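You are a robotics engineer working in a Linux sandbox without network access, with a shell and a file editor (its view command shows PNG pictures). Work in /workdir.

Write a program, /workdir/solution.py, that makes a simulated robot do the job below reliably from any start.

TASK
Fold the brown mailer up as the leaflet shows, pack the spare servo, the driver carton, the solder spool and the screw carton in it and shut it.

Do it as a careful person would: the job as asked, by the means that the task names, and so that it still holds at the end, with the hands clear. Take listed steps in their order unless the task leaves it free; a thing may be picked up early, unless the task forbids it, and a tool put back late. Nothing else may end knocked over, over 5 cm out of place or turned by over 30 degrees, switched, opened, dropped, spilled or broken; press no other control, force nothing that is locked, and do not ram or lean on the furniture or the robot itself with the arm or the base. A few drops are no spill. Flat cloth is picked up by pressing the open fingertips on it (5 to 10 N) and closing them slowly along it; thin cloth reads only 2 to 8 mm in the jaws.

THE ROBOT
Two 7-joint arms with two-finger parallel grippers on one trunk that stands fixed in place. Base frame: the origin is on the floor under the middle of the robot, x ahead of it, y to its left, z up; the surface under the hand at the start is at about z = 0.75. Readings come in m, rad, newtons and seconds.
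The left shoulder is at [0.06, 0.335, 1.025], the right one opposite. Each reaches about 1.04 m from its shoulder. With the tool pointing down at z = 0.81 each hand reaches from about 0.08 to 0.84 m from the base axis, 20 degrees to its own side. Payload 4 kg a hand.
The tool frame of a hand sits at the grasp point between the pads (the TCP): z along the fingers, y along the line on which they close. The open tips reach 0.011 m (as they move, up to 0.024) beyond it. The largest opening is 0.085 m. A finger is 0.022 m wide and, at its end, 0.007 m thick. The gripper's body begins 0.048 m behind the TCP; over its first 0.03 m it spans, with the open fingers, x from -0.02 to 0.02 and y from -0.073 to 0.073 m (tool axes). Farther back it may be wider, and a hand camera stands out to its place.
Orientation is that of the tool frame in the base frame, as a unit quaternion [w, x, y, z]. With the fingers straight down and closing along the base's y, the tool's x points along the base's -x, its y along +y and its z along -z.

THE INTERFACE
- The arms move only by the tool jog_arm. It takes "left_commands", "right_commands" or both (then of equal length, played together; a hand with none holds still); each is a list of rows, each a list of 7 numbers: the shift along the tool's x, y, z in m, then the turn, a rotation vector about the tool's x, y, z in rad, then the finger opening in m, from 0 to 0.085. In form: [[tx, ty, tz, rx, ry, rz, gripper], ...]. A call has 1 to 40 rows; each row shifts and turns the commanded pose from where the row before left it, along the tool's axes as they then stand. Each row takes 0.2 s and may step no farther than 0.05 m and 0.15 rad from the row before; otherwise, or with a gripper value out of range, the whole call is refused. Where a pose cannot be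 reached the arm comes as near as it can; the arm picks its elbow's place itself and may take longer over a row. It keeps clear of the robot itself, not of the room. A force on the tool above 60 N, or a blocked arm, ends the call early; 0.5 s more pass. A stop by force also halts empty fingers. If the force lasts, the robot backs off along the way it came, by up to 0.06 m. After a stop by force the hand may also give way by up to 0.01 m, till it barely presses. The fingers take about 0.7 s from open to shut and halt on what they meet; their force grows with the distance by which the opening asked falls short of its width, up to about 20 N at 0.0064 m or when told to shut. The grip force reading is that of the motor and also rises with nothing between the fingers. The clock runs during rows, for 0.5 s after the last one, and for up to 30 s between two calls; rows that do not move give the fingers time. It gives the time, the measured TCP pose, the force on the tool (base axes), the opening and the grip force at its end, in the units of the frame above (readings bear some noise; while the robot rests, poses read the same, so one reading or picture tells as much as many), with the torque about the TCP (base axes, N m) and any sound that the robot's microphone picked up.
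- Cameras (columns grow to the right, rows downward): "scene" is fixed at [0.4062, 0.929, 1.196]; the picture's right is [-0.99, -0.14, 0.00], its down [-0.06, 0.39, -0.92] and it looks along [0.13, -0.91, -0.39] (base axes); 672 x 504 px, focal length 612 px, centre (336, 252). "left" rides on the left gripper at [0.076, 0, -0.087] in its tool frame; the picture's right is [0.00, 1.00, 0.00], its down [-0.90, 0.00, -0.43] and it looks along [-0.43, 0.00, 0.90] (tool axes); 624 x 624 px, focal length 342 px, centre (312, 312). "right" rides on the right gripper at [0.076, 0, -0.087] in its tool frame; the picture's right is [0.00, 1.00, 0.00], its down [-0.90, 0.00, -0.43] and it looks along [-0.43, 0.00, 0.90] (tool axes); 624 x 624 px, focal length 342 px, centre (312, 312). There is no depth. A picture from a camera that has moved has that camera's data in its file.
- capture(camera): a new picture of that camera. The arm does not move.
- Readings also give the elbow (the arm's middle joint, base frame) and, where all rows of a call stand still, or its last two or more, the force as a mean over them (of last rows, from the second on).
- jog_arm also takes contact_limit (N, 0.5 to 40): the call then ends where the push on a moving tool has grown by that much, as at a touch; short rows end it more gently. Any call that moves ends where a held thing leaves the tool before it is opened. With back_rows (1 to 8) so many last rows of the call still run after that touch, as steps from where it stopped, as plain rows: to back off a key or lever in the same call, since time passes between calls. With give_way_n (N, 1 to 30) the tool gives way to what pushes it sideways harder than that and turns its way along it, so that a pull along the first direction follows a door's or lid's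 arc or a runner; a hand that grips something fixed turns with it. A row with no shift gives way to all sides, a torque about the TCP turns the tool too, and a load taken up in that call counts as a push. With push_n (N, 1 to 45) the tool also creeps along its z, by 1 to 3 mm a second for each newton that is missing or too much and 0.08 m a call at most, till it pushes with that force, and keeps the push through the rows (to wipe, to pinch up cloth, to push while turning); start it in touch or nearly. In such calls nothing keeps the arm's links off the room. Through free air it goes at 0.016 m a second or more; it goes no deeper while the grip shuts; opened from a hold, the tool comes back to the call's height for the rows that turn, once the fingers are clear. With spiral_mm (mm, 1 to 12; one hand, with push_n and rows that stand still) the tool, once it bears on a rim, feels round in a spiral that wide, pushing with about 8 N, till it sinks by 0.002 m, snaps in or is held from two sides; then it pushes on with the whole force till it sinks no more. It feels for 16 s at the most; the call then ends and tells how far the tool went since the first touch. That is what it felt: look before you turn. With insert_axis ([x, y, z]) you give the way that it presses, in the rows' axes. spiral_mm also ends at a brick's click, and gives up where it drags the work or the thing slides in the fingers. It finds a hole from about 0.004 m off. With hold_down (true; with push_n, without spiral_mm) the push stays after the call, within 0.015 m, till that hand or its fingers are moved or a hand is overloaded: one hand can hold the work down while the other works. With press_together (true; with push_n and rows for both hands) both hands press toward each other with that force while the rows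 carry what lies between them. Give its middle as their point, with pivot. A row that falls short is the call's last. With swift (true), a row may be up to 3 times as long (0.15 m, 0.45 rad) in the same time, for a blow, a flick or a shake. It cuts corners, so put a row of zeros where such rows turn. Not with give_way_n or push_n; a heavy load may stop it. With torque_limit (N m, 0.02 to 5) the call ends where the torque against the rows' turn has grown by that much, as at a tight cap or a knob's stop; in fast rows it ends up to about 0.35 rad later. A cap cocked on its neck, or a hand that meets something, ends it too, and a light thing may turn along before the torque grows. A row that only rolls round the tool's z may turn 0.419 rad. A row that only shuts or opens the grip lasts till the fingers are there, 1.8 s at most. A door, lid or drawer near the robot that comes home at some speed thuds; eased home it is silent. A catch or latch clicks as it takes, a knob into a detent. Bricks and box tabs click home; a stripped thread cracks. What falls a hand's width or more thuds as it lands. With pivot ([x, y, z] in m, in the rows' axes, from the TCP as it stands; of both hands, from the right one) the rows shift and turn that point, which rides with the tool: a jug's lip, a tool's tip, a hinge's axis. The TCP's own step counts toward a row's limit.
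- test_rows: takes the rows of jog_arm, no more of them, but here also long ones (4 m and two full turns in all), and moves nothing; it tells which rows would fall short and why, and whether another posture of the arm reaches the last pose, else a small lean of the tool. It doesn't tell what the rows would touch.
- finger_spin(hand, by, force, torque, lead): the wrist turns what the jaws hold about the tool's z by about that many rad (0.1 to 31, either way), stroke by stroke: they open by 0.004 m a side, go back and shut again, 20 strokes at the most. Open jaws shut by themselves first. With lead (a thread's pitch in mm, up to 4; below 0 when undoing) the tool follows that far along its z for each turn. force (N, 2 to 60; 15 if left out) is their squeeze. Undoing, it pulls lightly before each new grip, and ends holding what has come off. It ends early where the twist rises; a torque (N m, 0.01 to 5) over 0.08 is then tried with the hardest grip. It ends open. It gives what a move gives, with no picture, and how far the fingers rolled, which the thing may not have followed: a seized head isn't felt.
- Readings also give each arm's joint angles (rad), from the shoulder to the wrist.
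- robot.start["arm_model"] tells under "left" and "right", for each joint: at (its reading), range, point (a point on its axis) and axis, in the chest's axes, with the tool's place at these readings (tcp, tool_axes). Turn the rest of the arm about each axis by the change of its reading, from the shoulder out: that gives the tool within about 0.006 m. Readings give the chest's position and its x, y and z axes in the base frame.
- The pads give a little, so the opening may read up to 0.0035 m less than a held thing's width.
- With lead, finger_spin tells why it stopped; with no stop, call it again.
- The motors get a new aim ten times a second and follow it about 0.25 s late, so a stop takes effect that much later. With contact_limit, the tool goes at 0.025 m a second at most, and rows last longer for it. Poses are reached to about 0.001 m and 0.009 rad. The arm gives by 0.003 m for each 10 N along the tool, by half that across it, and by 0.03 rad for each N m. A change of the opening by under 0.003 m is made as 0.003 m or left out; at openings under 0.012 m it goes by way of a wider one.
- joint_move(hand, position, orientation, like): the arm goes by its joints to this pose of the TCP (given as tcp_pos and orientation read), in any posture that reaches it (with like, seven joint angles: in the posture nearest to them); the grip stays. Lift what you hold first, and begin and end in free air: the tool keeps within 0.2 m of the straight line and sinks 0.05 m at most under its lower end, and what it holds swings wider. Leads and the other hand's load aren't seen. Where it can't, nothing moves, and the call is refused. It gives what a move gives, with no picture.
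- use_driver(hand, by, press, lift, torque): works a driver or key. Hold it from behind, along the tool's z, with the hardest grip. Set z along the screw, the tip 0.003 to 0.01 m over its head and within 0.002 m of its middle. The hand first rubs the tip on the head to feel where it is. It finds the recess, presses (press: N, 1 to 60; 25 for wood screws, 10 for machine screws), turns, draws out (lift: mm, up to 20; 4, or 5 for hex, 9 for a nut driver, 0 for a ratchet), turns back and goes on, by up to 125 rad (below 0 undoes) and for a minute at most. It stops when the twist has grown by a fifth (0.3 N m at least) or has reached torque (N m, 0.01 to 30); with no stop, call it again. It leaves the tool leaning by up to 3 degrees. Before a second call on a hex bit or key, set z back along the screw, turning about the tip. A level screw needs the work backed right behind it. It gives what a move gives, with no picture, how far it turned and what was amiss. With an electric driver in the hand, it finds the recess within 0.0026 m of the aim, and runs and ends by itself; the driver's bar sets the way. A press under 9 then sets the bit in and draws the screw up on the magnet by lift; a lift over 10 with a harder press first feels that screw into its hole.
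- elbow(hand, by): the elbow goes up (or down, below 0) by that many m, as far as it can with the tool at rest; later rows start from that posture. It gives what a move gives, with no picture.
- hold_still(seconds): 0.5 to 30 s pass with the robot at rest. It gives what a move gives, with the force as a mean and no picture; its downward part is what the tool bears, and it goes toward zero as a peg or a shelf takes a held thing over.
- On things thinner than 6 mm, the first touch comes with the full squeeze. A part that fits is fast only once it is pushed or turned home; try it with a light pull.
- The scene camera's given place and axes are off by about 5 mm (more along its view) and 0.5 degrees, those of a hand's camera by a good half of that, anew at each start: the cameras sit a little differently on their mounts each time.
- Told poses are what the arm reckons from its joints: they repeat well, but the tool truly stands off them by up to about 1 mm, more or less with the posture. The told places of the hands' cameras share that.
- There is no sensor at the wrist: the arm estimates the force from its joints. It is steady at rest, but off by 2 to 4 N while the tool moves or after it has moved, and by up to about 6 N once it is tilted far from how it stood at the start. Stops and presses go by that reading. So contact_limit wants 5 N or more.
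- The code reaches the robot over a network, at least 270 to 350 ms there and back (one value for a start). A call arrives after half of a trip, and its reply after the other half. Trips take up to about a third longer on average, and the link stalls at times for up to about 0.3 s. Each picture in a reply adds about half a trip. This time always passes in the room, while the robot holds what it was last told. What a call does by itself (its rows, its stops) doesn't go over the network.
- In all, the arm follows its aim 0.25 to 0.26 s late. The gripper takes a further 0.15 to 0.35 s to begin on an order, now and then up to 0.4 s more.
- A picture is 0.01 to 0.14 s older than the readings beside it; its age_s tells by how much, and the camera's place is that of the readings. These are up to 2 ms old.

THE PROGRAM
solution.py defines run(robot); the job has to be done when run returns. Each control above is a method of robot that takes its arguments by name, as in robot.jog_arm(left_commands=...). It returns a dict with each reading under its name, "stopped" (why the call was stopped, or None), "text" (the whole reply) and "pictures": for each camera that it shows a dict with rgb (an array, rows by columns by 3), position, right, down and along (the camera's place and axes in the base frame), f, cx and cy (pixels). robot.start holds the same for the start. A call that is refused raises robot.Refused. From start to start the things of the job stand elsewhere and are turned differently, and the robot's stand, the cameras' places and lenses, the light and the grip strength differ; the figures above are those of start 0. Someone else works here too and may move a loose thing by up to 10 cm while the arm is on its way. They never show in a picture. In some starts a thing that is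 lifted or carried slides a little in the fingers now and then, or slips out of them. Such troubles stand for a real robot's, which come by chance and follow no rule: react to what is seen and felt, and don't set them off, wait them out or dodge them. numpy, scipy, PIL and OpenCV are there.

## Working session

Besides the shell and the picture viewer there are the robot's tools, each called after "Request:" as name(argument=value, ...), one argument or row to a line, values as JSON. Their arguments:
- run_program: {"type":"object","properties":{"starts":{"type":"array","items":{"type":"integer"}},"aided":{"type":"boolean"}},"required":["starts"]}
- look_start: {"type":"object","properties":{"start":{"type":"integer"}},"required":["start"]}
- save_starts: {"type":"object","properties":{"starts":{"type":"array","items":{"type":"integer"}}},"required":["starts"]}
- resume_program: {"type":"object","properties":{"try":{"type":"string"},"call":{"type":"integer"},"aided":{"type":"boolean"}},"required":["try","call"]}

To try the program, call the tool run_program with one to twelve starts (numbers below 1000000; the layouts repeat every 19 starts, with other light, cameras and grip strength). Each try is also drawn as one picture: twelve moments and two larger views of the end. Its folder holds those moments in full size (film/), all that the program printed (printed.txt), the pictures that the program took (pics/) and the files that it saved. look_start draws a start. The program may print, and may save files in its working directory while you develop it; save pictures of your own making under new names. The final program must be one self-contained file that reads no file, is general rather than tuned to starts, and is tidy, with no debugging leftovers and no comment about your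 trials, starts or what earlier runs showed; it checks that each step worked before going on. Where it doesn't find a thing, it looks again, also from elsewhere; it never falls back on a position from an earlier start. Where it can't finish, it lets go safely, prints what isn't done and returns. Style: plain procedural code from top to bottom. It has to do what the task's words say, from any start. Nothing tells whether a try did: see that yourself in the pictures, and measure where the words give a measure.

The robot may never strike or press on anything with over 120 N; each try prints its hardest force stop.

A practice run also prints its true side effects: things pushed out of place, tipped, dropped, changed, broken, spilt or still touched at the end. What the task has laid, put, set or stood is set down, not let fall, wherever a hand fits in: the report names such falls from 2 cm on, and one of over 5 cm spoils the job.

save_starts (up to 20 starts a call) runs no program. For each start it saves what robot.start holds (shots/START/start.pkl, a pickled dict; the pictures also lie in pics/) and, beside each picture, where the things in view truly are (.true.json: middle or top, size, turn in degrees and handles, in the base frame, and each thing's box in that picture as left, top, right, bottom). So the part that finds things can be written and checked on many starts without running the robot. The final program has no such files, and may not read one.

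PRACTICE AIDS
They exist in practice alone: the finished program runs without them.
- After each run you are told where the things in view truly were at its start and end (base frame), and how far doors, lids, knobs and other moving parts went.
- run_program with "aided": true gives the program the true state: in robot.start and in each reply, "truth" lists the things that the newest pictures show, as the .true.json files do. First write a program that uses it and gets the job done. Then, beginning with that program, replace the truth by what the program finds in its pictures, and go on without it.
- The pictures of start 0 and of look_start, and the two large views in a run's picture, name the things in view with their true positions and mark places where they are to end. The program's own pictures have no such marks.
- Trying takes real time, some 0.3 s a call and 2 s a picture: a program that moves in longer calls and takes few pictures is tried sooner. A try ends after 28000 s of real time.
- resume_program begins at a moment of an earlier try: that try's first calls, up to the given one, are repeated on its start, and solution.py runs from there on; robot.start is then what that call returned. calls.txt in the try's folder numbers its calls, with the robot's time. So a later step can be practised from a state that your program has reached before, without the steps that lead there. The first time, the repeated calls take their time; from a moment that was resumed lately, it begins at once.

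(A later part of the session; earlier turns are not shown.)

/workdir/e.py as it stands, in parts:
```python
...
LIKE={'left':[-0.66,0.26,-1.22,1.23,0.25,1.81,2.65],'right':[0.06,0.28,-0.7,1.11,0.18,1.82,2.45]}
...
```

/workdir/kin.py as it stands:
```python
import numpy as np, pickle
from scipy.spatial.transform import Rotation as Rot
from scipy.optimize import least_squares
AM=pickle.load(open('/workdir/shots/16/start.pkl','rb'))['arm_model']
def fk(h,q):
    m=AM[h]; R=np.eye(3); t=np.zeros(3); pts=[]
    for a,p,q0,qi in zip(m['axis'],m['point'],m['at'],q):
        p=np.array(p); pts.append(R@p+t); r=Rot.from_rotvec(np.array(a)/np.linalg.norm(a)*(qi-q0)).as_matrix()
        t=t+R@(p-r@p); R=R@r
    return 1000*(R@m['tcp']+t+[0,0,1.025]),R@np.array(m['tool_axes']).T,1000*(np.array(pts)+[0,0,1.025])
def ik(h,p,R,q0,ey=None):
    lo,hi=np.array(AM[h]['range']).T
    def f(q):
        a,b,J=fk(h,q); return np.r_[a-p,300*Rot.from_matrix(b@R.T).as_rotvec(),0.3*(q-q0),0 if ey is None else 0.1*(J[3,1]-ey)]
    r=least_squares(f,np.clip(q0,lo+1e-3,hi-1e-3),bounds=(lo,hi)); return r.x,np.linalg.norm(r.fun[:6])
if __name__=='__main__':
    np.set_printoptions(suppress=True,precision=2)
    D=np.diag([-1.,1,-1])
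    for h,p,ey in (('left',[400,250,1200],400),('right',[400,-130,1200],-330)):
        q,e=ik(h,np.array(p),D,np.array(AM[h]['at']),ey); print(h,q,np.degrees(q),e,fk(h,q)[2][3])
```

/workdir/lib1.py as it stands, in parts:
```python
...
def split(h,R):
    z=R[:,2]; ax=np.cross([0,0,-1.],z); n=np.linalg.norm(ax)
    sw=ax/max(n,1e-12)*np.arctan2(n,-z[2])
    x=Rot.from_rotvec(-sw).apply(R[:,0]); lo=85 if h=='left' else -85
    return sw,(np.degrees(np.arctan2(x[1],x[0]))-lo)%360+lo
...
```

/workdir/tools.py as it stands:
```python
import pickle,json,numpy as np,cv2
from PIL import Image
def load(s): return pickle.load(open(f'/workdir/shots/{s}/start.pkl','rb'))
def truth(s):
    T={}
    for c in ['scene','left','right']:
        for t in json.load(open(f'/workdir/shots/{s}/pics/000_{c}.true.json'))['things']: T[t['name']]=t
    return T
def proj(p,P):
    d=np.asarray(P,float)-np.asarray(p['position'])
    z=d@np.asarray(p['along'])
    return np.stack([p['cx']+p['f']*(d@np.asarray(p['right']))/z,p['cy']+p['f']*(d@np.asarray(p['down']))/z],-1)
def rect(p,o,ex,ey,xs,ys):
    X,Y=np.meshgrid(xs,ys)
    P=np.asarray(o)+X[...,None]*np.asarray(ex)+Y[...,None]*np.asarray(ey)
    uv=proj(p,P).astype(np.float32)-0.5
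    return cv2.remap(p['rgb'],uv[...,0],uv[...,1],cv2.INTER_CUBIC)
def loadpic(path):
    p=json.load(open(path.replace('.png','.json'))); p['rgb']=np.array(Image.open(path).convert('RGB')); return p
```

Request:
run_program(
  starts=[0,5,7,10,13,14],
  aided=true,
)

```text
start 0: the program ran to its end; ended at 44 s after 20 calls; force stops 0; side effects: none; picture: runs/041_start0/film.png
truly, at the start (base frame, m): brown mailer middle [0.459, 0.173, 0.751], turned 61.0 degrees; spare servo middle [0.61, -0.079, 0.766], turned -132.0 degrees; brown mailer inside top [0.456, 0.175, 0.753], turned 61.0 degrees; driver carton middle [0.554, -0.142, 0.764], turned -132.0 degrees; solder spool middle [0.542, -0.019, 0.765], turned -132.0 degrees; screw carton middle [0.486, -0.082, 0.764], turned -132.0 degrees; picking board middle [0.548, -0.081, 0.753], turned -132.0 degrees; brown mailer left inner wall middle [0.374, 0.018, 0.751], turned to 0.0 degrees (shut 90.0, open 0.0); brown mailer back wall middle [0.386, 0.213, 0.751], turned to -0.0 degrees (shut 90.0, open 0.0); brown mailer left front ear middle [0.481, 0.043, 0.751], turned to -0.0 degrees (shut 90.0, open 0.0); brown mailer left wall top middle [0.389, 0.046, 0.751], turned to 0.0 degrees (shut 90.0, open 0.0); brown mailer right back ear middle [0.438, 0.303, 0.751], turned to 0.0 degrees (shut 90.0, open 0.0); brown mailer lid middle [0.315, 0.252, 0.751], turned to -0.0 degrees (shut 90.0, open 0.0); brown mailer left back ear middle [0.338, 0.122, 0.751], turned to 0.0 degrees (shut 90.0, open 0.0); brown mailer left outer wall middle [0.405, 0.074, 0.751], turned to -0.0 degrees (shut 90.0, open 0.0); brown mailer right outer wall middle [0.513, 0.272, 0.751], turned to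 -0.0 degrees (shut 90.0, open 0.0)
truly, at the end (base frame, m): brown mailer middle [0.459, 0.173, 0.751], turned 61.0 degrees; spare servo middle [0.61, -0.079, 0.766], turned -132.0 degrees; brown mailer inside top [0.456, 0.175, 0.753], turned 61.0 degrees; driver carton middle [0.554, -0.142, 0.764], turned -132.0 degrees; solder spool middle [0.542, -0.019, 0.765], turned -132.0 degrees; screw carton middle [0.486, -0.082, 0.764], turned -132.0 degrees; brown mailer left inner wall middle [0.374, 0.018, 0.751], turned to 0.0 degrees (shut 90.0, open 0.0); brown mailer left wall top middle [0.389, 0.046, 0.751], turned to 0.0 degrees (shut 90.0, open 0.0); brown mailer right lid wing middle [0.36, 0.334, 0.751], turned to 0.0 degrees (shut 90.0, open 0.0); picking board middle [0.548, -0.081, 0.753], turned -132.0 degrees; brown mailer left front ear middle [0.481, 0.043, 0.751], turned to -0.0 degrees (shut 90.0, open 0.0); brown mailer left outer wall middle [0.405, 0.074, 0.751], turned to -0.0 degrees (shut 90.0, open 0.0); brown mailer right back ear middle [0.438, 0.303, 0.751], turned to 0.0 degrees (shut 90.0, open 0.0)
truly, parts that move: brown mailer left inner wall turns from 90 (shut) to 0 (open) degrees: 0 at the start, 0 to 0 on the way, 0 at the end; brown mailer back wall turns from 90 (shut) to 0 (open) degrees: -0 at the start, -0 to -0 on the way, -0 at the end; brown mailer left front ear turns from 90 (shut) to 0 (open) degrees: -0 at the start, -0 to -0 on the way, -0 at the end; brown mailer left wall top turns from 90 (shut) to 0 (open) degrees: 0 at the start, 0 to 0 on the way, 0 at the end; brown mailer right back ear turns from 90 (shut) to 0 (open) degrees: 0 at the start, 0 to 0 on the way, 0 at the end; brown mailer lid turns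 from 90 (shut) to 0 (open) degrees: -0 at the start, -0 to -0 on the way, -0 at the end; brown mailer left back ear turns from 90 (shut) to 0 (open) degrees: 0 at the start, 0 to 0 on the way, 0 at the end; brown mailer left outer wall turns from 90 (shut) to 0 (open) degrees: -0 at the start, -0 to -0 on the way, -0 at the end
left [-37.  15. -69.  70.  14. 104. 152.] [0.1339, 0.3983, 1.4331]
right [  4.  16. -39.  63.  10. 104. 140.] [0.1691, -0.329, 1.431]
left [-25.  23. -63.  99.  22.  72. 137.] [0.2, 0.4051, 1.4151]
left [-13.  14. -42.  92.  10.  78.  59.] [0.1528, 0.358, 1.4339]
left [  0.  14. -25.  99.   6.  68. -27.] [0.158, 0.336, 1.4341]
right [ 47.  53. -33.  34.  26.  97. 115.] [0.2921, -0.089, 1.2801]
right [ 52.  54. -20.  20.  16. 107.  30.] [0.27, -0.0649, 1.2749]
right [ 54.  50.  -7.  35.   5.  95. -58.] [0.2562, -0.0719, 1.2929]

start 5: the program ran to its end; ended at 58 s after 20 calls; force stops 0; side effects: none; picture: runs/041_start5/film.png
truly, at the start (base frame, m): brown mailer middle [0.39, 0.251, 0.751], turned -92.0 degrees; spare servo middle [0.503, -0.059, 0.766], turned -87.0 degrees; brown mailer inside top [0.394, 0.251, 0.753], turned -92.0 degrees; driver carton middle [0.507, -0.143, 0.764], turned -87.0 degrees; solder spool middle [0.413, -0.064, 0.765], turned -87.0 degrees; screw carton middle [0.417, -0.148, 0.764], turned -87.0 degrees; brown mailer left lid wing middle [0.558, 0.339, 0.751], turned to 0.0 degrees (shut 90.0, open 0.0); brown mailer left back ear middle [0.475, 0.352, 0.751], turned to 0.0 degrees (shut 90.0, open 0.0); brown mailer lid middle [0.554, 0.246, 0.751], turned to -0.0 degrees (shut 90.0, open 0.0); brown mailer back wall middle [0.473, 0.248, 0.751], turned to -0.0 degrees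 (shut 90.0, open 0.0); brown mailer tuck flap middle [0.632, 0.244, 0.751], turned to -0.0 degrees (shut 90.0, open 0.0); brown mailer left outer wall middle [0.393, 0.363, 0.751], turned to -0.0 degrees (shut 90.0, open 0.0); brown mailer left wall top middle [0.394, 0.396, 0.751], turned to 0.0 degrees (shut 90.0, open 0.0); picking board middle [0.46, -0.103, 0.753], turned -87.0 degrees; brown mailer left inner wall middle [0.395, 0.427, 0.751], turned to 0.0 degrees (shut 90.0, open 0.0); brown mailer right lid wing middle [0.553, 0.153, 0.751], turned to 0.0 degrees (shut 90.0, open 0.0)
truly, at the end (base frame, m): brown mailer middle [0.39, 0.251, 0.751], turned -92.0 degrees; spare servo middle [0.503, -0.059, 0.766], turned -87.0 degrees; brown mailer inside top [0.394, 0.251, 0.753], turned -92.0 degrees; driver carton middle [0.507, -0.143, 0.764], turned -87.0 degrees; solder spool middle [0.413, -0.064, 0.765], turned -87.0 degrees; screw carton middle [0.417, -0.148, 0.764], turned -87.0 degrees; picking board middle [0.46, -0.103, 0.753], turned -87.0 degrees; brown mailer left inner wall middle [0.395, 0.427, 0.751], turned to 0.0 degrees (shut 90.0, open 0.0); brown mailer right inner wall middle [0.385, 0.074, 0.751], turned to 0.0 degrees (shut 90.0, open 0.0); brown mailer left wall top middle [0.394, 0.396, 0.751], turned to 0.0 degrees (shut 90.0, open 0.0); brown mailer right wall top middle [0.386, 0.106, 0.751], turned to 0.0 degrees (shut 90.0, open 0.0); brown mailer left outer wall middle [0.393, 0.363, 0.751], turned to -0.0 degrees (shut 90.0, open 0.0); brown mailer right outer wall middle [0.387, 0.138, 0.751], turned to -0.0 degrees (shut 90.0, open 0.0); brown mailer left front ear middle [0.311, 0.356, 0.751], turned to -0.0 degrees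 (shut 90.0, open 0.0)
truly, parts that move: brown mailer left lid wing turns from 90 (shut) to 0 (open) degrees: 0 at the start, 0 to 0 on the way, 0 at the end; brown mailer left back ear turns from 90 (shut) to 0 (open) degrees: 0 at the start, 0 to 0 on the way, 0 at the end; brown mailer lid turns from 90 (shut) to 0 (open) degrees: -0 at the start, -0 to -0 on the way, -0 at the end; brown mailer back wall turns from 90 (shut) to 0 (open) degrees: -0 at the start, -0 to -0 on the way, -0 at the end; brown mailer tuck flap turns from 90 (shut) to 0 (open) degrees: -0 at the start, -0 to -0 on the way, -0 at the end; brown mailer left outer wall turns from 90 (shut) to 0 (open) degrees: -0 at the start, -0 to -0 on the way, -0 at the end; brown mailer left wall top turns from 90 (shut) to 0 (open) degrees: 0 at the start, 0 to 0 on the way, 0 at the end; brown mailer left inner wall turns from 90 (shut) to 0 (open) degrees: 0 at the start, 0 to 0 on the way, 0 at the end
left [-37.  14. -69.  71.  14. 104. 152.] [0.133, 0.3979, 1.434]
right [  3.  16. -41.  63.  11. 104. 140.] [0.169, -0.3309, 1.4312]
left [-32.  24. -63.  97.  23.  73. 145.] [0.1981, 0.4269, 1.41]
left [-20.  15. -41.  90.  10.  78.  68.] [0.1581, 0.3719, 1.4321]
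left [ -6.  15. -23.  98.   6.  69. -18.] [0.164, 0.348, 1.432]
   !! right hand out of reach, approached as far as the arm can: row 10 (row 10: joint 4 at its end (1 is at the shoulder); short by 0.027 m and 0.0 rad)
right [ 55.  65. -31.   4.  30. 112. 123.] [0.2819, -0.0229, 1.2091]
   !! right hand out of reach, approached as far as the arm can: row 2 (row 2: joint 4 at its end (1 is at the shoulder); short by 0.004 m and 0.07 rad)
right [ 56.  65. -38.   1.  37. 113. 113.] [0.2798, -0.0189, 1.2042]
   !! right hand out of reach, approached as far as the arm can: row 7 (row 7: joint 4, 6 at its end (1 is at the shoulder); short by 0.003 m and 0.07 rad)
right [ 56.  65. -11.   1.  11. 113.  65.] [0.2769, -0.0161, 1.2009]

start 7: the program ran to its end; ended at 44 s after 20 calls; force stops 0; side effects: none; picture: runs/041_start7/film.png
truly, at the start (base frame, m): brown mailer middle [0.322, 0.162, 0.751], turned -108.0 degrees; spare servo middle [0.457, -0.166, 0.766], turned 160.0 degrees; brown mailer inside top [0.325, 0.161, 0.753], turned -108.0 degrees; driver carton middle [0.378, -0.136, 0.764], turned 160.0 degrees; solder spool middle [0.488, -0.081, 0.765], turned 160.0 degrees; screw carton middle [0.409, -0.052, 0.764], turned 160.0 degrees; brown mailer left back ear middle [0.432, 0.235, 0.751], turned to 0.0 degrees (shut 90.0, open 0.0); brown mailer left lid wing middle [0.508, 0.199, 0.751], turned to 0.0 degrees (shut 90.0, open 0.0); brown mailer left wall top middle [0.368, 0.3, 0.751], turned to 0.0 degrees (shut 90.0, open 0.0); brown mailer left inner wall middle [0.378, 0.33, 0.751], turned to 0.0 degrees (shut 90.0, open 0.0); brown mailer left outer wall middle [0.357, 0.269, 0.751], turned to -0.0 degrees (shut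 90.0, open 0.0); picking board middle [0.433, -0.109, 0.753], turned 160.0 degrees; brown mailer back wall middle [0.401, 0.136, 0.751], turned to -0.0 degrees (shut 90.0, open 0.0); brown mailer lid middle [0.478, 0.11, 0.751], turned to -0.0 degrees (shut 90.0, open 0.0); mailer leaflet middle [0.75, 0.238, 0.883], turned -90.0 degrees; brown mailer left front ear middle [0.277, 0.287, 0.751], turned to -0.0 degrees (shut 90.0, open 0.0)
truly, at the end (base frame, m): brown mailer middle [0.322, 0.162, 0.751], turned -108.0 degrees; spare servo middle [0.457, -0.166, 0.766], turned 160.0 degrees; brown mailer inside top [0.325, 0.161, 0.753], turned -108.0 degrees; driver carton middle [0.378, -0.136, 0.764], turned 160.0 degrees; solder spool middle [0.488, -0.081, 0.765], turned 160.0 degrees; screw carton middle [0.409, -0.052, 0.764], turned 160.0 degrees; picking board middle [0.433, -0.109, 0.753], turned 160.0 degrees; brown mailer left inner wall middle [0.378, 0.33, 0.751], turned to 0.0 degrees (shut 90.0, open 0.0); brown mailer left wall top middle [0.368, 0.3, 0.751], turned to 0.0 degrees (shut 90.0, open 0.0); brown mailer left outer wall middle [0.357, 0.269, 0.751], turned to -0.0 degrees (shut 90.0, open 0.0); brown mailer right lid wing middle [0.449, 0.022, 0.751], turned to 0.0 degrees (shut 90.0, open 0.0); brown mailer right inner wall middle [0.266, -0.005, 0.751], turned to 0.0 degrees (shut 90.0, open 0.0); brown mailer left front ear middle [0.277, 0.287, 0.751], turned to -0.0 degrees (shut 90.0, open 0.0); brown mailer right back ear middle [0.366, 0.038, 0.751], turned to 0.0 degrees (shut 90.0, open 0.0); brown mailer right wall top middle [0.276, 0.025, 0.751], turned to 0.0 degrees (shut 90.0, open 0.0)
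truly, parts that move: brown mailer left back ear turns from 90 (shut) to 0 (open) degrees: 0 at the start, 0 to 0 on the way, 0 at the end; brown mailer left lid wing turns from 90 (shut) to 0 (open) degrees: 0 at the start, 0 to 0 on the way, 0 at the end; brown mailer left wall top turns from 90 (shut) to 0 (open) degrees: 0 at the start, 0 to 0 on the way, 0 at the end; brown mailer left inner wall turns from 90 (shut) to 0 (open) degrees: 0 at the start, 0 to 0 on the way, 0 at the end; brown mailer left outer wall turns from 90 (shut) to 0 (open) degrees: -0 at the start, -0 to -0 on the way, -0 at the end; brown mailer back wall turns from 90 (shut) to 0 (open) degrees: -0 at the start, -0 to -0 on the way, -0 at the end; brown mailer lid turns from 90 (shut) to 0 (open) degrees: -0 at the start, -0 to -0 on the way, -0 at the end; brown mailer left front ear turns from 90 (shut) to 0 (open) degrees: -0 at the start, -0 to -0 on the way, -0 at the end
left [-38.  14. -69.  71.  14. 103. 153.] [0.1309, 0.397, 1.434]
right [  3.  16. -41.  63.  10. 104. 140.] [0.1701, -0.3311, 1.4308]
left [-18.  20. -64. 102.  19.  71. 129.] [0.191, 0.3821, 1.4219]
left [ -6.  12. -44.  95.   8.  77.  50.] [0.1381, 0.3451, 1.438]
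left [  7.  12. -28. 102.   6.  68. -37.] [0.1419, 0.3258, 1.4381]
right [ 41.  42. -37.  59.  24.  86. 108.] [0.2778, -0.1531, 1.3391]
right [ 49.  39. -18.  51.  11.  92.  27.] [0.235, -0.1371, 1.3549]
right [ 57.  38.   1.  59.  -1.  83. -56.] [0.2029, -0.1171, 1.3579]

start 10: the program ran to its end; ended at 60 s after 20 calls; force stops 0; side effects: none; picture: runs/041_start10/film.png
truly, at the start (base frame, m): brown mailer middle [0.33, 0.033, 0.751], turned -115.0 degrees; spare servo middle [0.267, -0.248, 0.766], turned 23.0 degrees; brown mailer inside top [0.333, 0.031, 0.753], turned -115.0 degrees; driver carton middle [0.344, -0.215, 0.764], turned 23.0 degrees; solder spool middle [0.302, -0.331, 0.765], turned 23.0 degrees; screw carton middle [0.379, -0.298, 0.764], turned 23.0 degrees; orange t-shirt middle [0.615, -0.514, 0.789], its own corners (two of the hem, then the upper outer ends) [[0.62, -0.433, 0.756], [0.638, -0.509, 0.755], [0.517, -0.53, 0.755], [0.688, -0.453, 0.757]], the middle of its top edge [0.563, -0.606, 0.756], 17% lying open; brown mailer back wall middle [0.405, -0.003, 0.751], turned to -0.0 degrees (shut 90.0, open 0.0); brown mailer right back ear middle [0.359, -0.096, 0.751], turned to 0.0 degrees (shut 90.0, open 0.0); shirt tub middle [0.605, -0.505, 0.79], turned -180.0 degrees; brown mailer right outer wall middle [0.282, -0.069, 0.751], turned to -0.0 degrees (shut 90.0, open 0.0); brown mailer lid middle [0.479, -0.037, 0.751], turned to -0.0 degrees (shut 90.0, open 0.0); brown mailer right lid wing middle [0.439, -0.122, 0.751], turned to 0.0 degrees (shut 90.0, open 0.0); brown mailer right wall top middle [0.268, -0.098, 0.751], turned to 0.0 degrees (shut 90.0, open 0.0); brown mailer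 left back ear middle [0.448, 0.092, 0.751], turned to 0.0 degrees (shut 90.0, open 0.0); brown mailer right inner wall middle [0.254, -0.127, 0.751], turned to 0.0 degrees (shut 90.0, open 0.0)
truly, at the end (base frame, m): brown mailer middle [0.33, 0.033, 0.751], turned -115.0 degrees; spare servo middle [0.267, -0.248, 0.766], turned 23.0 degrees; brown mailer inside top [0.333, 0.031, 0.753], turned -115.0 degrees; driver carton middle [0.344, -0.215, 0.764], turned 23.0 degrees; solder spool middle [0.302, -0.331, 0.765], turned 23.0 degrees; screw carton middle [0.379, -0.298, 0.764], turned 23.0 degrees; picking board middle [0.323, -0.273, 0.753], turned 23.0 degrees; brown mailer left inner wall middle [0.405, 0.193, 0.751], turned to 0.0 degrees (shut 90.0, open 0.0); brown mailer left wall top middle [0.392, 0.164, 0.751], turned to 0.0 degrees (shut 90.0, open 0.0); brown mailer left front ear middle [0.3, 0.161, 0.751], turned to -0.0 degrees (shut 90.0, open 0.0); brown mailer left outer wall middle [0.378, 0.135, 0.751], turned to -0.0 degrees (shut 90.0, open 0.0); brown mailer right lid wing middle [0.439, -0.122, 0.751], turned to 0.0 degrees (shut 90.0, open 0.0); brown mailer right back ear middle [0.359, -0.096, 0.751], turned to 0.0 degrees (shut 90.0, open 0.0); brown mailer right inner wall middle [0.254, -0.127, 0.751], turned to 0.0 degrees (shut 90.0, open 0.0)
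truly, parts that move: brown mailer back wall turns from 90 (shut) to 0 (open) degrees: -0 at the start, -0 to -0 on the way, -0 at the end; brown mailer right back ear turns from 90 (shut) to 0 (open) degrees: 0 at the start, 0 to 0 on the way, 0 at the end; brown mailer right outer wall turns from 90 (shut) to 0 (open) degrees: -0 at the start, -0 to -0 on the way, -0 at the end; brown mailer lid turns from 90 (shut) to 0 (open) degrees: -0 at the start, -0 to -0 on the way, -0 at the end; brown mailer right lid wing turns from 90 (shut) to 0 (open) degrees: 0 at the start, 0 to 0 on the way, 0 at the end; brown mailer right wall top turns from 90 (shut) to 0 (open) degrees: 0 at the start, 0 to 0 on the way, 0 at the end; brown mailer left back ear turns from 90 (shut) to 0 (open) degrees: 0 at the start, 0 to 0 on the way, 0 at the end; brown mailer right inner wall turns from 90 (shut) to 0 (open) degrees: 0 at the start, 0 to 0 on the way, 0 at the end
left [-37.  14. -69.  71.  14. 104. 153.] [0.132, 0.3969, 1.434]
right [  5.  15. -38.  64.   9. 104. 141.] [0.167, -0.328, 1.4322]
left [ 10.  32. -58.  86.  27.  77. 110.] [0.2749, 0.3012, 1.3861]
left [ 22.  23. -36.  79.  13.  82.  33.] [0.2131, 0.276, 1.413]
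left [ 34.  22. -15.  87.   6.  72. -50.] [0.192, 0.2471, 1.416]
right [ 22.  28. -41.  83.  19.  76. 116.] [0.2451, -0.263, 1.397]
right [ 34.  23. -21.  76.   8.  82.  36.] [0.2, -0.2441, 1.412]
right [ 45.  23.  -3.  84.   1.  73. -48.] [0.18, -0.2161, 1.4121]

start 13: the program ran to its end; ended at 46 s after 20 calls; force stops 0; side effects: none; picture: runs/041_start13/film.png
truly, at the start (base frame, m): brown mailer middle [0.35, 0.163, 0.751], turned 28.0 degrees; spare servo middle [0.285, -0.27, 0.766], turned 95.0 degrees; brown mailer inside top [0.348, 0.167, 0.753], turned 28.0 degrees; driver carton middle [0.278, -0.187, 0.764], turned 95.0 degrees; solder spool middle [0.374, -0.263, 0.765], turned 95.0 degrees; screw carton middle [0.368, -0.179, 0.764], turned 95.0 degrees; brown mailer right front ear middle [0.479, 0.139, 0.751], turned to -0.0 degrees (shut 90.0, open 0.0); brown mailer right wall top middle [0.478, 0.231, 0.751], turned to 0.0 degrees (shut 90.0, open 0.0); brown mailer right inner wall middle [0.506, 0.246, 0.751], turned to 0.0 degrees (shut 90.0, open 0.0); brown mailer right outer wall middle [0.449, 0.216, 0.751], turned to -0.0 degrees (shut 90.0, open 0.0); brown mailer front wall middle [0.388, 0.09, 0.751], turned to 0.0 degrees (shut 90.0, open 0.0); brown mailer right back ear middle [0.403, 0.284, 0.751], turned to 0.0 degrees (shut 90.0, open 0.0); picking board middle [0.326, -0.225, 0.753], turned 95.0 degrees; mailer leaflet middle [0.757, 0.031, 0.883], turned -80.0 degrees; orange t-shirt middle [0.615, -0.464, 0.789], its own corners (two of the hem, then the upper outer ends) [[0.62, -0.383, 0.756], [0.638, -0.459, 0.755], [0.517, -0.48, 0.755], [0.688, -0.403, 0.757]], the middle of its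 top edge [0.563, -0.556, 0.756], 17% lying open; shirt tub middle [0.605, -0.455, 0.79], turned -180.0 degrees
truly, at the end (base frame, m): brown mailer middle [0.35, 0.163, 0.751], turned 28.0 degrees; spare servo middle [0.285, -0.27, 0.766], turned 95.0 degrees; brown mailer inside top [0.348, 0.167, 0.753], turned 28.0 degrees; driver carton middle [0.278, -0.187, 0.764], turned 95.0 degrees; solder spool middle [0.374, -0.263, 0.765], turned 95.0 degrees; screw carton middle [0.368, -0.179, 0.764], turned 95.0 degrees; picking board middle [0.326, -0.225, 0.753], turned 95.0 degrees; brown mailer right lid wing middle [0.355, 0.353, 0.751], turned to 0.0 degrees (shut 90.0, open 0.0); brown mailer left front ear middle [0.296, 0.043, 0.751], turned to -0.0 degrees (shut 90.0, open 0.0); brown mailer front wall middle [0.388, 0.09, 0.751], turned to 0.0 degrees (shut 90.0, open 0.0); brown mailer tuck flap middle [0.237, 0.378, 0.751], turned to -0.0 degrees (shut 90.0, open 0.0)
truly, parts that move: brown mailer right front ear turns from 90 (shut) to 0 (open) degrees: -0 at the start, -0 to -0 on the way, -0 at the end; brown mailer right wall top turns from 90 (shut) to 0 (open) degrees: 0 at the start, 0 to 0 on the way, 0 at the end; brown mailer right inner wall turns from 90 (shut) to 0 (open) degrees: 0 at the start, 0 to 0 on the way, 0 at the end; brown mailer right outer wall turns from 90 (shut) to 0 (open) degrees: -0 at the start, -0 to -0 on the way, -0 at the end; brown mailer front wall turns from 90 (shut) to 0 (open) degrees: 0 at the start, 0 to 0 on the way, 0 at the end; brown mailer right back ear turns from 90 (shut) to 0 (open) degrees: 0 at the start, 0 to 0 on the way, 0 at the end; brown mailer left front ear turns from 90 (shut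) to 0 (open) degrees: -0 at the start, -0 to -0 on the way, -0 at the end; brown mailer back wall turns from 90 (shut) to 0 (open) degrees: -0 at the start, -0 to -0 on the way, -0 at the end
left [-37.  15. -69.  71.  14. 104. 152.] [0.1341, 0.3979, 1.4339]
right [  4.  16. -40.  63.  11. 104. 140.] [0.1709, -0.329, 1.4309]
left [-43.   6. -72. 112.   7.  67. 148.] [0.084, 0.365, 1.4438]
left [-38.  -1. -61. 104.  -0.  76.  67.] [0.0469, 0.331, 1.445]
left [-32.   4. -60. 111.   4.  67. -28.] [0.0771, 0.3509, 1.445]
right [ 50.  47. -36.  49.  25.  90. 103.] [0.2589, -0.1009, 1.317]
right [ 58.  44. -18.  40.  12.  97.  21.] [0.2212, -0.0882, 1.3289]
right [ 63.  43.  -1.  50.   0.  87. -63.] [0.194, -0.079, 1.335]

start 14: the program ran to its end; ended at 44 s after 20 calls; force stops 0; side effects: none; picture: runs/041_start14/film.png
truly, at the start (base frame, m): brown mailer middle [0.359, 0.238, 0.751], turned -83.0 degrees; spare servo middle [0.445, -0.059, 0.766], turned -85.0 degrees; brown mailer inside top [0.363, 0.238, 0.753], turned -83.0 degrees; driver carton middle [0.452, -0.142, 0.764], turned -85.0 degrees; solder spool middle [0.355, -0.066, 0.765], turned -85.0 degrees; screw carton middle [0.362, -0.15, 0.764], turned -85.0 degrees; brown mailer back wall middle [0.441, 0.248, 0.751], turned to -0.0 degrees (shut 90.0, open 0.0); brown mailer lid middle [0.522, 0.259, 0.751], turned to -0.0 degrees (shut 90.0, open 0.0); brown mailer left lid wing middle [0.511, 0.351, 0.751], turned to 0.0 degrees (shut 90.0, open 0.0); brown mailer left back ear middle [0.427, 0.351, 0.751], turned to 0.0 degrees (shut 90.0, open 0.0); brown mailer right lid wing middle [0.534, 0.166, 0.751], turned to 0.0 degrees (shut 90.0, open 0.0); brown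 mailer right back ear middle [0.453, 0.145, 0.751], turned to 0.0 degrees (shut 90.0, open 0.0); brown mailer tuck flap middle [0.599, 0.268, 0.751], turned to -0.0 degrees (shut 90.0, open 0.0); brown mailer left outer wall middle [0.345, 0.349, 0.751], turned to -0.0 degrees (shut 90.0, open 0.0); brown mailer right outer wall middle [0.373, 0.126, 0.751], turned to -0.0 degrees (shut 90.0, open 0.0); brown mailer left wall top middle [0.34, 0.382, 0.751], turned to 0.0 degrees (shut 90.0, open 0.0)
truly, at the end (base frame, m): brown mailer middle [0.359, 0.238, 0.751], turned -83.0 degrees; spare servo middle [0.445, -0.059, 0.766], turned -85.0 degrees; brown mailer inside top [0.363, 0.238, 0.753], turned -83.0 degrees; driver carton middle [0.452, -0.142, 0.764], turned -85.0 degrees; solder spool middle [0.355, -0.066, 0.765], turned -85.0 degrees; screw carton middle [0.362, -0.15, 0.764], turned -85.0 degrees; picking board middle [0.403, -0.104, 0.753], turned -85.0 degrees; brown mailer right inner wall middle [0.381, 0.063, 0.751], turned to 0.0 degrees (shut 90.0, open 0.0); brown mailer left inner wall middle [0.336, 0.413, 0.751], turned to 0.0 degrees (shut 90.0, open 0.0); brown mailer right wall top middle [0.377, 0.094, 0.751], turned to 0.0 degrees (shut 90.0, open 0.0); brown mailer left wall top middle [0.34, 0.382, 0.751], turned to 0.0 degrees (shut 90.0, open 0.0); brown mailer right outer wall middle [0.373, 0.126, 0.751], turned to -0.0 degrees (shut 90.0, open 0.0); brown mailer left outer wall middle [0.345, 0.349, 0.751], turned to -0.0 degrees (shut 90.0, open 0.0); brown mailer left back ear middle [0.427, 0.351, 0.751], turned to 0.0 degrees (shut 90.0, open 0.0); brown mailer right front ear middle [0.291, 0.125, 0.751], turned to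 -0.0 degrees (shut 90.0, open 0.0)
truly, parts that move: brown mailer back wall turns from 90 (shut) to 0 (open) degrees: -0 at the start, -0 to -0 on the way, -0 at the end; brown mailer lid turns from 90 (shut) to 0 (open) degrees: -0 at the start, -0 to -0 on the way, -0 at the end; brown mailer left lid wing turns from 90 (shut) to 0 (open) degrees: 0 at the start, 0 to 0 on the way, 0 at the end; brown mailer left back ear turns from 90 (shut) to 0 (open) degrees: 0 at the start, 0 to 0 on the way, 0 at the end; brown mailer right lid wing turns from 90 (shut) to 0 (open) degrees: 0 at the start, 0 to 0 on the way, 0 at the end; brown mailer right back ear turns from 90 (shut) to 0 (open) degrees: 0 at the start, 0 to 0 on the way, 0 at the end; brown mailer tuck flap turns from 90 (shut) to 0 (open) degrees: -0 at the start, -0 to -0 on the way, -0 at the end; brown mailer left outer wall turns from 90 (shut) to 0 (open) degrees: -0 at the start, -0 to -0 on the way, -0 at the end
left [-38.  14. -69.  71.  14. 103. 153.] [0.131, 0.398, 1.4341]
right [  3.  16. -41.  63.  11. 104. 140.] [0.171, -0.331, 1.4312]
left [-35.  20. -65. 102.  19.  71. 145.] [0.168, 0.417, 1.422]
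left [-23.  11. -44.  95.   8.  77.  67.] [0.1291, 0.3671, 1.4379]
left [-10.  12. -28. 102.   6.  68. -20.] [0.1388, 0.3501, 1.438]
right [ 57.  64. -31.   8.  30. 109. 119.] [0.2719, -0.019, 1.214]
   !! right hand out of reach, approached as far as the arm can: row 5 (row 5: joint 4 at its end (1 is at the shoulder); short by 0.005 m and 0.122 rad)
right [ 58.  66. -58.   1.  57. 113.  92.] [0.2672, -0.01, 1.203]
right [ 57.  65. -52.   6.  50. 111. -62.] [0.275, -0.016, 1.205]
```

```bash
cd /workdir; ls runs | tail -8; ls runs/041*/ runs/041*/pics
```

```text
039_start16
040_start16
041_start0
041_start10
041_start13
041_start14
041_start5
041_start7
runs/041_start0/:
calls.txt
film
film.png
pics
printed.txt
solution.py
truth.json

runs/041_start0/pics:
000_left.json
000_left.png
000_right.json
000_right.png
000_scene.json
000_scene.png
004_left.json
004_left.png
005_right.json
005_right.png
008_left.json
008_left.png
011_left.json
011_left.png
013_left.json
013_left.png
018_right.json
018_right.png
021_right.json
021_right.png
023_right.json
023_right.png

runs/041_start10/:
calls.txt
film
film.png
pics
printed.txt
solution.py
truth.json

runs/041_start10/pics:
000_left.json
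000_left.png
000_right.json
000_right.png
000_scene.json
000_scene.png
004_left.json
004_left.png
005_right.json
005_right.png
009_left.json
009_left.png
011_left.json
011_left.png
014_left.json
014_left.png
019_right.json
019_right.png
022_right.json
022_right.png
024_right.json
024_right.png

runs/041_start13/:
calls.txt
film
film.png
pics
printed.txt
solution.py
truth.json

runs/041_start13/pics:
000_left.json
000_left.png
000_right.json
000_right.png
000_scene.json
000_scene.png
004_left.json
004_left.png
005_right.json
005_right.png
008_left.json
008_left.png
011_left.json
011_left.png
014_left.json
014_left.png
019_right.json
019_right.png
022_right.json
022_right.png
024_right.json
024_right.png

runs/041_start14/:
calls.txt
film
film.png
pics
printed.txt
solution.py
truth.json

runs/041_start14/pics:
000_left.json
000_left.png
000_right.json
000_right.png
000_scene.json
000_scene.png
003_left.json
003_left.png
004_right.json
004_right.png
008_left.json
008_left.png
011_left.json
011_left.png
013_left.json
013_left.png
018_right.json
018_right.png
021_right.json
021_right.png
024_right.json
024_right.png

runs/041_start5/:
calls.txt
film
film.png
pics
printed.txt
solution.py
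truth.json

runs/041_start5/pics:
000_left.json
000_left.png
000_right.json
000_right.png
000_scene.json
000_scene.png
004_left.json
004_left.png
005_right.json
005_right.png
009_left.json
009_left.png
012_left.json
012_left.png
014_left.json
014_left.png
019_right.json
019_right.png
022_right.json
022_right.png
025_right.json
025_right.png

runs/041_start7/:
calls.txt
film
film.png
pics
printed.txt
solution.py
truth.json

runs/041_start7/pics:
000_left.json
000_left.png
000_right.json
000_right.png
000_scene.json
000_scene.png
003_left.json
003_left.png
004_right.json
004_right.png
008_left.json
008_left.png
011_left.json
011_left.png
013_left.json
013_left.png
018_right.json
018_right.png
021_right.json
021_right.png
023_right.json
023_right.png
```

```bash
cd /workdir; cat > v/t.py <<'EOF'
import sys; sys.path.insert(0,'/workdir')
from tools import *
import glob
W=Image.new('RGB',(3*560,2*460))
for i,s in enumerate((0,5,7,10,13,14)):
    fs=sorted(glob.glob(f'runs/041_start{s}/pics/*.png'))[3:5]
    ys=np.arange(.6,-.52,-.002); xs=np.arange(.98,.06,-.002)
    ims=[rect(loadpic(f),[0,0,.75],[0,1,0],[1,0,0],ys,xs) for f in fs]
    im=np.where((ys>.08)[None,:,None],ims[0],ims[1]).copy()
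    for x in (.2,.4,.6,.8): cv2.line(im,(0,int((.98-x)/.002)),(10,int((.98-x)/.002)),(255,0,0))
    for y in (-.4,-.2,0,.2,.4): cv2.line(im,(int((.6-y)/.002),450),(int((.6-y)/.002),460),(255,0,0))
    cv2.putText(im,str(s),(20,440),0,.7,(255,255,0),2)
    W.paste(Image.fromarray(im),(560*(i%3),460*(i//3)))
W.save('v/a.png')
EOF
python3 v/t.py
```

```text
(no output)
```

View /workdir/v/a.png

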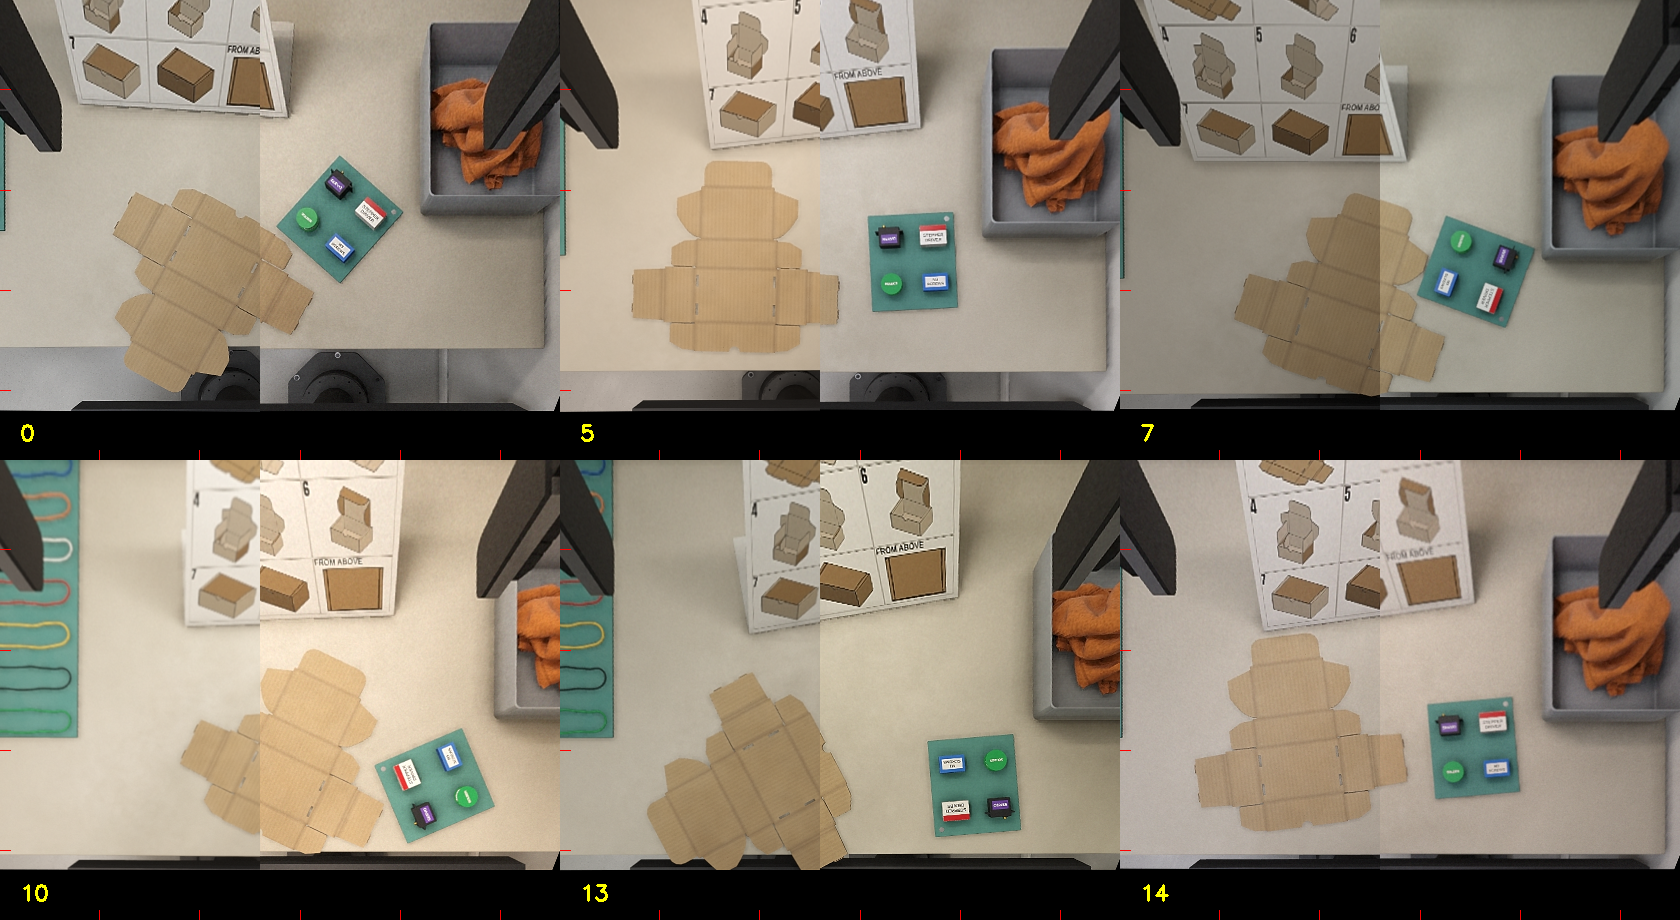

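```bash
cd /workdir
cat > v/t.py <<'EOF'
import sys; sys.path.insert(0,'/workdir')
from tools import *
import glob, model as M
np.set_printoptions(suppress=True,precision=2)
for s in (0,5,7,10,13,14):
    T=json.load(open(f'runs/041_start{s}/truth.json')); b=T['brown mailer']; c=np.array(b['centre'])
    for f in [sorted(glob.glob(f'runs/041_start{s}/pics/*.png'))[k] for k in (3,5,4,8)]:
        p=loadpic(f); col=lambda P:np.median(rect(p,P,[1,0,0],[0,1,0],np.arange(-.015,.015,.002),np.arange(-.015,.015,.002)).reshape(-1,3),0)
        a=col(c); m=np.median(p['rgb'].reshape(-1,3),0)
        lc=lambda a:np.log([a[0]/a[1],a[0]/a[2]])
        print(s,f[-13:-4],a,lc(a),'median',m,lc(m),lc(a)-lc(m))
s=10; T=json.load(open(f'runs/041_start{s}/truth.json')); b=T['brown mailer']; a=np.radians(b['yaw'])
p=loadpic(sorted(glob.glob(f'runs/041_start{s}/pics/*.png'))[5]); k=.0004
im=rect(p,[*b['centre'][:2],.753],[np.cos(a),np.sin(a),0],[-np.sin(a),np.cos(a),0],np.arange(-.23,.23,k),np.arange(.29,-.13,-k)).copy()
for n,(_,_,_,O) in M.PAN.items(): cv2.polylines(im,[np.int32([((u/1000+.23)/k,(.29-v/1000)/k) for u,v in O])],True,(0,0,255),1)
Image.fromarray(im).save('v/a.png')
EOF
python3 v/t.py
```

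```text
0 /004_left [168. 143. 107.] [0.16 0.45] median [151. 136. 115.] [0.1  0.27] [0.06 0.18]
0 /008_left [184. 156. 117.] [0.17 0.45] median [174. 152. 120.] [0.14 0.37] [0.03 0.08]
0 005_right [184. 155. 115.] [0.17 0.47] median [154. 141. 118.] [0.09 0.27] [0.08 0.2 ]
0 018_right [171. 143. 106.] [0.18 0.48] median [160. 138. 107.] [0.15 0.4 ] [0.03 0.08]
5 /004_left [191. 158. 115.] [0.19 0.51] median [175. 154. 125.] [0.13 0.34] [0.06 0.17]
5 /009_left [184. 151. 109.] [0.2  0.52] median [184. 155. 120.] [0.17 0.43] [0.03 0.1 ]
5 005_right [185. 159. 124.] [0.15 0.4 ] median [164. 151. 133.] [0.08 0.21] [0.07 0.19]
5 019_right [172. 148. 116.] [0.15 0.39] median [167. 149. 121.] [0.11 0.32] [0.04 0.07]
7 /003_left [122. 102.  75.] [0.18 0.49] median [115. 104.  89.] [0.1  0.26] [0.08 0.23]
7 /008_left [121. 102.  76.] [0.17 0.47] median [112. 101.  79.] [0.1  0.35] [0.07 0.12]
7 004_right [166. 146. 111.] [0.13 0.4 ] median [145. 138. 116.] [0.05 0.22] [0.08 0.18]
7 018_right [173. 153. 117.] [0.12 0.39] median [163. 147. 116.] [0.1  0.34] [0.02 0.05]
10 /004_left [196. 166. 122.] [0.17 0.47] median [197. 178. 160.] [0.1  0.21] [0.06 0.27]
10 /009_left [179. 151. 110.] [0.17 0.49] median [180. 157. 124.] [0.14 0.37] [0.03 0.11]
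10 005_right [219. 181. 130.] [0.19 0.52] median [203. 178. 139.] [0.13 0.38] [0.06 0.14]
10 019_right [208. 174. 127.] [0.18 0.49] median [200. 170. 128.] [0.16 0.45] [0.02 0.05]
13 /004_left [157. 133.  95.] [0.17 0.5 ] median [154. 139. 123.] [0.1  0.22] [0.06 0.28]
13 /008_left [141. 118.  84.] [0.18 0.52] median [144. 124.  94.] [0.15 0.43] [0.03 0.09]
13 005_right [181. 153. 108.] [0.17 0.52] median [162. 146. 116.] [0.1  0.33] [0.06 0.18]
13 019_right [170. 143.  99.] [0.17 0.54] median [172. 148. 108.] [0.15 0.47] [0.02 0.08]
14 /003_left [171. 145. 114.] [0.16 0.41] median [166. 150. 132.] [0.1  0.23] [0.06 0.18]
14 /008_left [174. 147. 115.] [0.17 0.41] median [174. 155. 129.] [0.12 0.3 ] [0.05 0.11]
14 004_right [184. 155. 122.] [0.17 0.41] median [159. 145. 129.] [0.09 0.21] [0.08 0.2 ]
14 018_right [188. 159. 126.] [0.17 0.4 ] median [180. 157. 128.] [0.14 0.34] [0.03 0.06]
```

View /workdir/v/a.png

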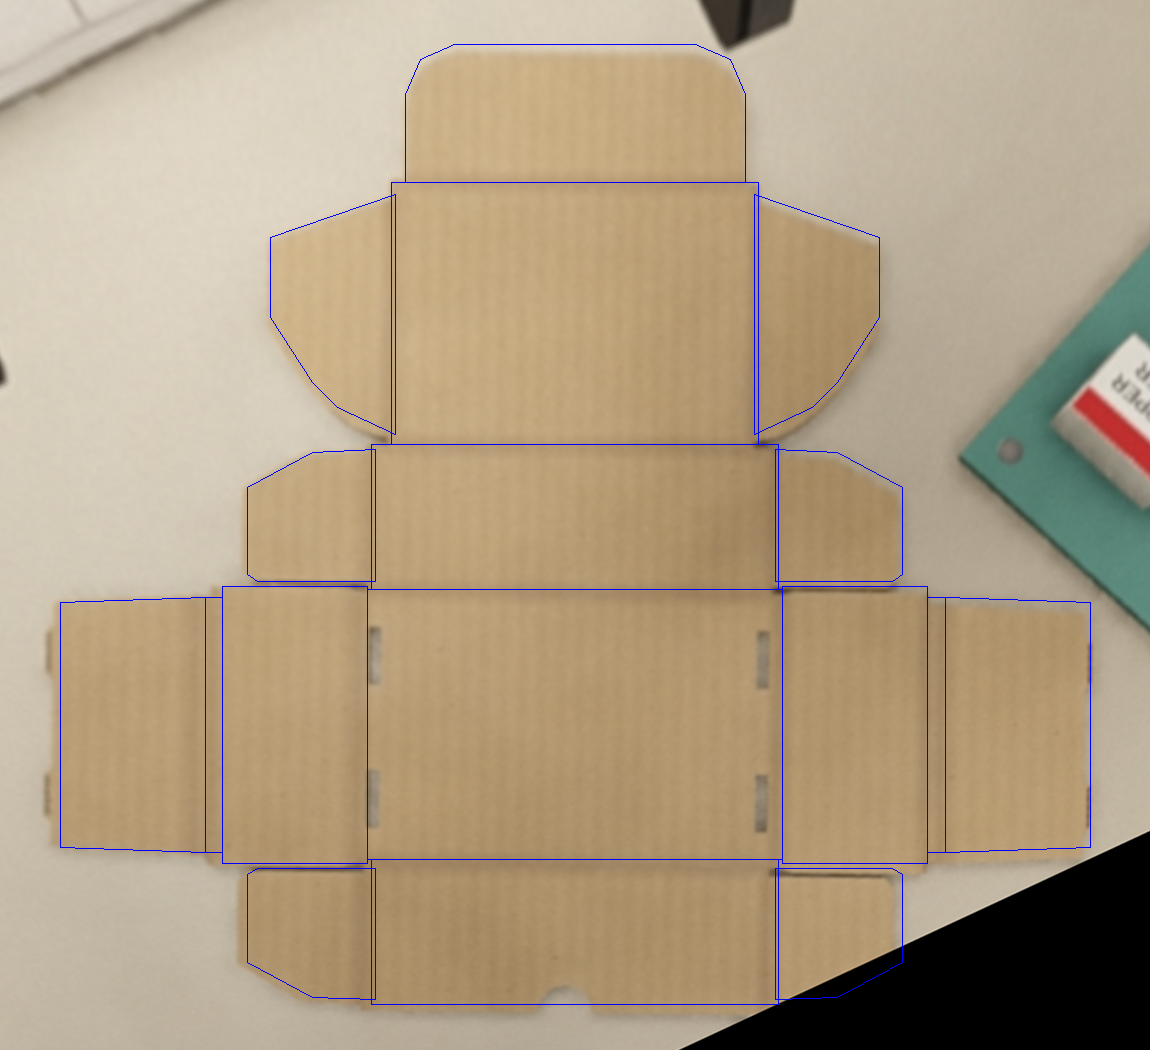

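```bash
cd /workdir; cat > v/t.py <<'EOF'
import sys; sys.path.insert(0,'/workdir')
from tools import *
import glob
fs=[sorted(glob.glob(f'runs/041_start{s}/pics/*.png'))[k] for s,k in ((0,3),(5,5),(7,8),(10,4),(13,9))]+['runs/040_start16/pics/'+sorted(x.split('/')[-1] for x in glob.glob('runs/040_start16/pics/*right.png'))[2]]
W=np.zeros((900,1800,3),np.uint8)
for i,f in enumerate(fs):
    im=loadpic(f)['rgb']; a=np.log(cv2.GaussianBlur(im.astype(np.float32),(0,0),1)+4)
    c=lambda m,lo,hi:cv2.applyColorMap(np.uint8(np.clip((m-lo)/(hi-lo),0,1)*255),cv2.COLORMAP_JET)[...,::-1]
    for j,m in enumerate((im,c(a[...,0]-a[...,2],0,.7),c(a[...,0]-a[...,1],0,.28))): W[300*j:300*j+300,300*i:300*i+300]=cv2.resize(m,(300,300),interpolation=cv2.INTER_AREA)
Image.fromarray(W).save('v/a.png')
EOF
python3 v/t.py
```

```text
(no output)
```

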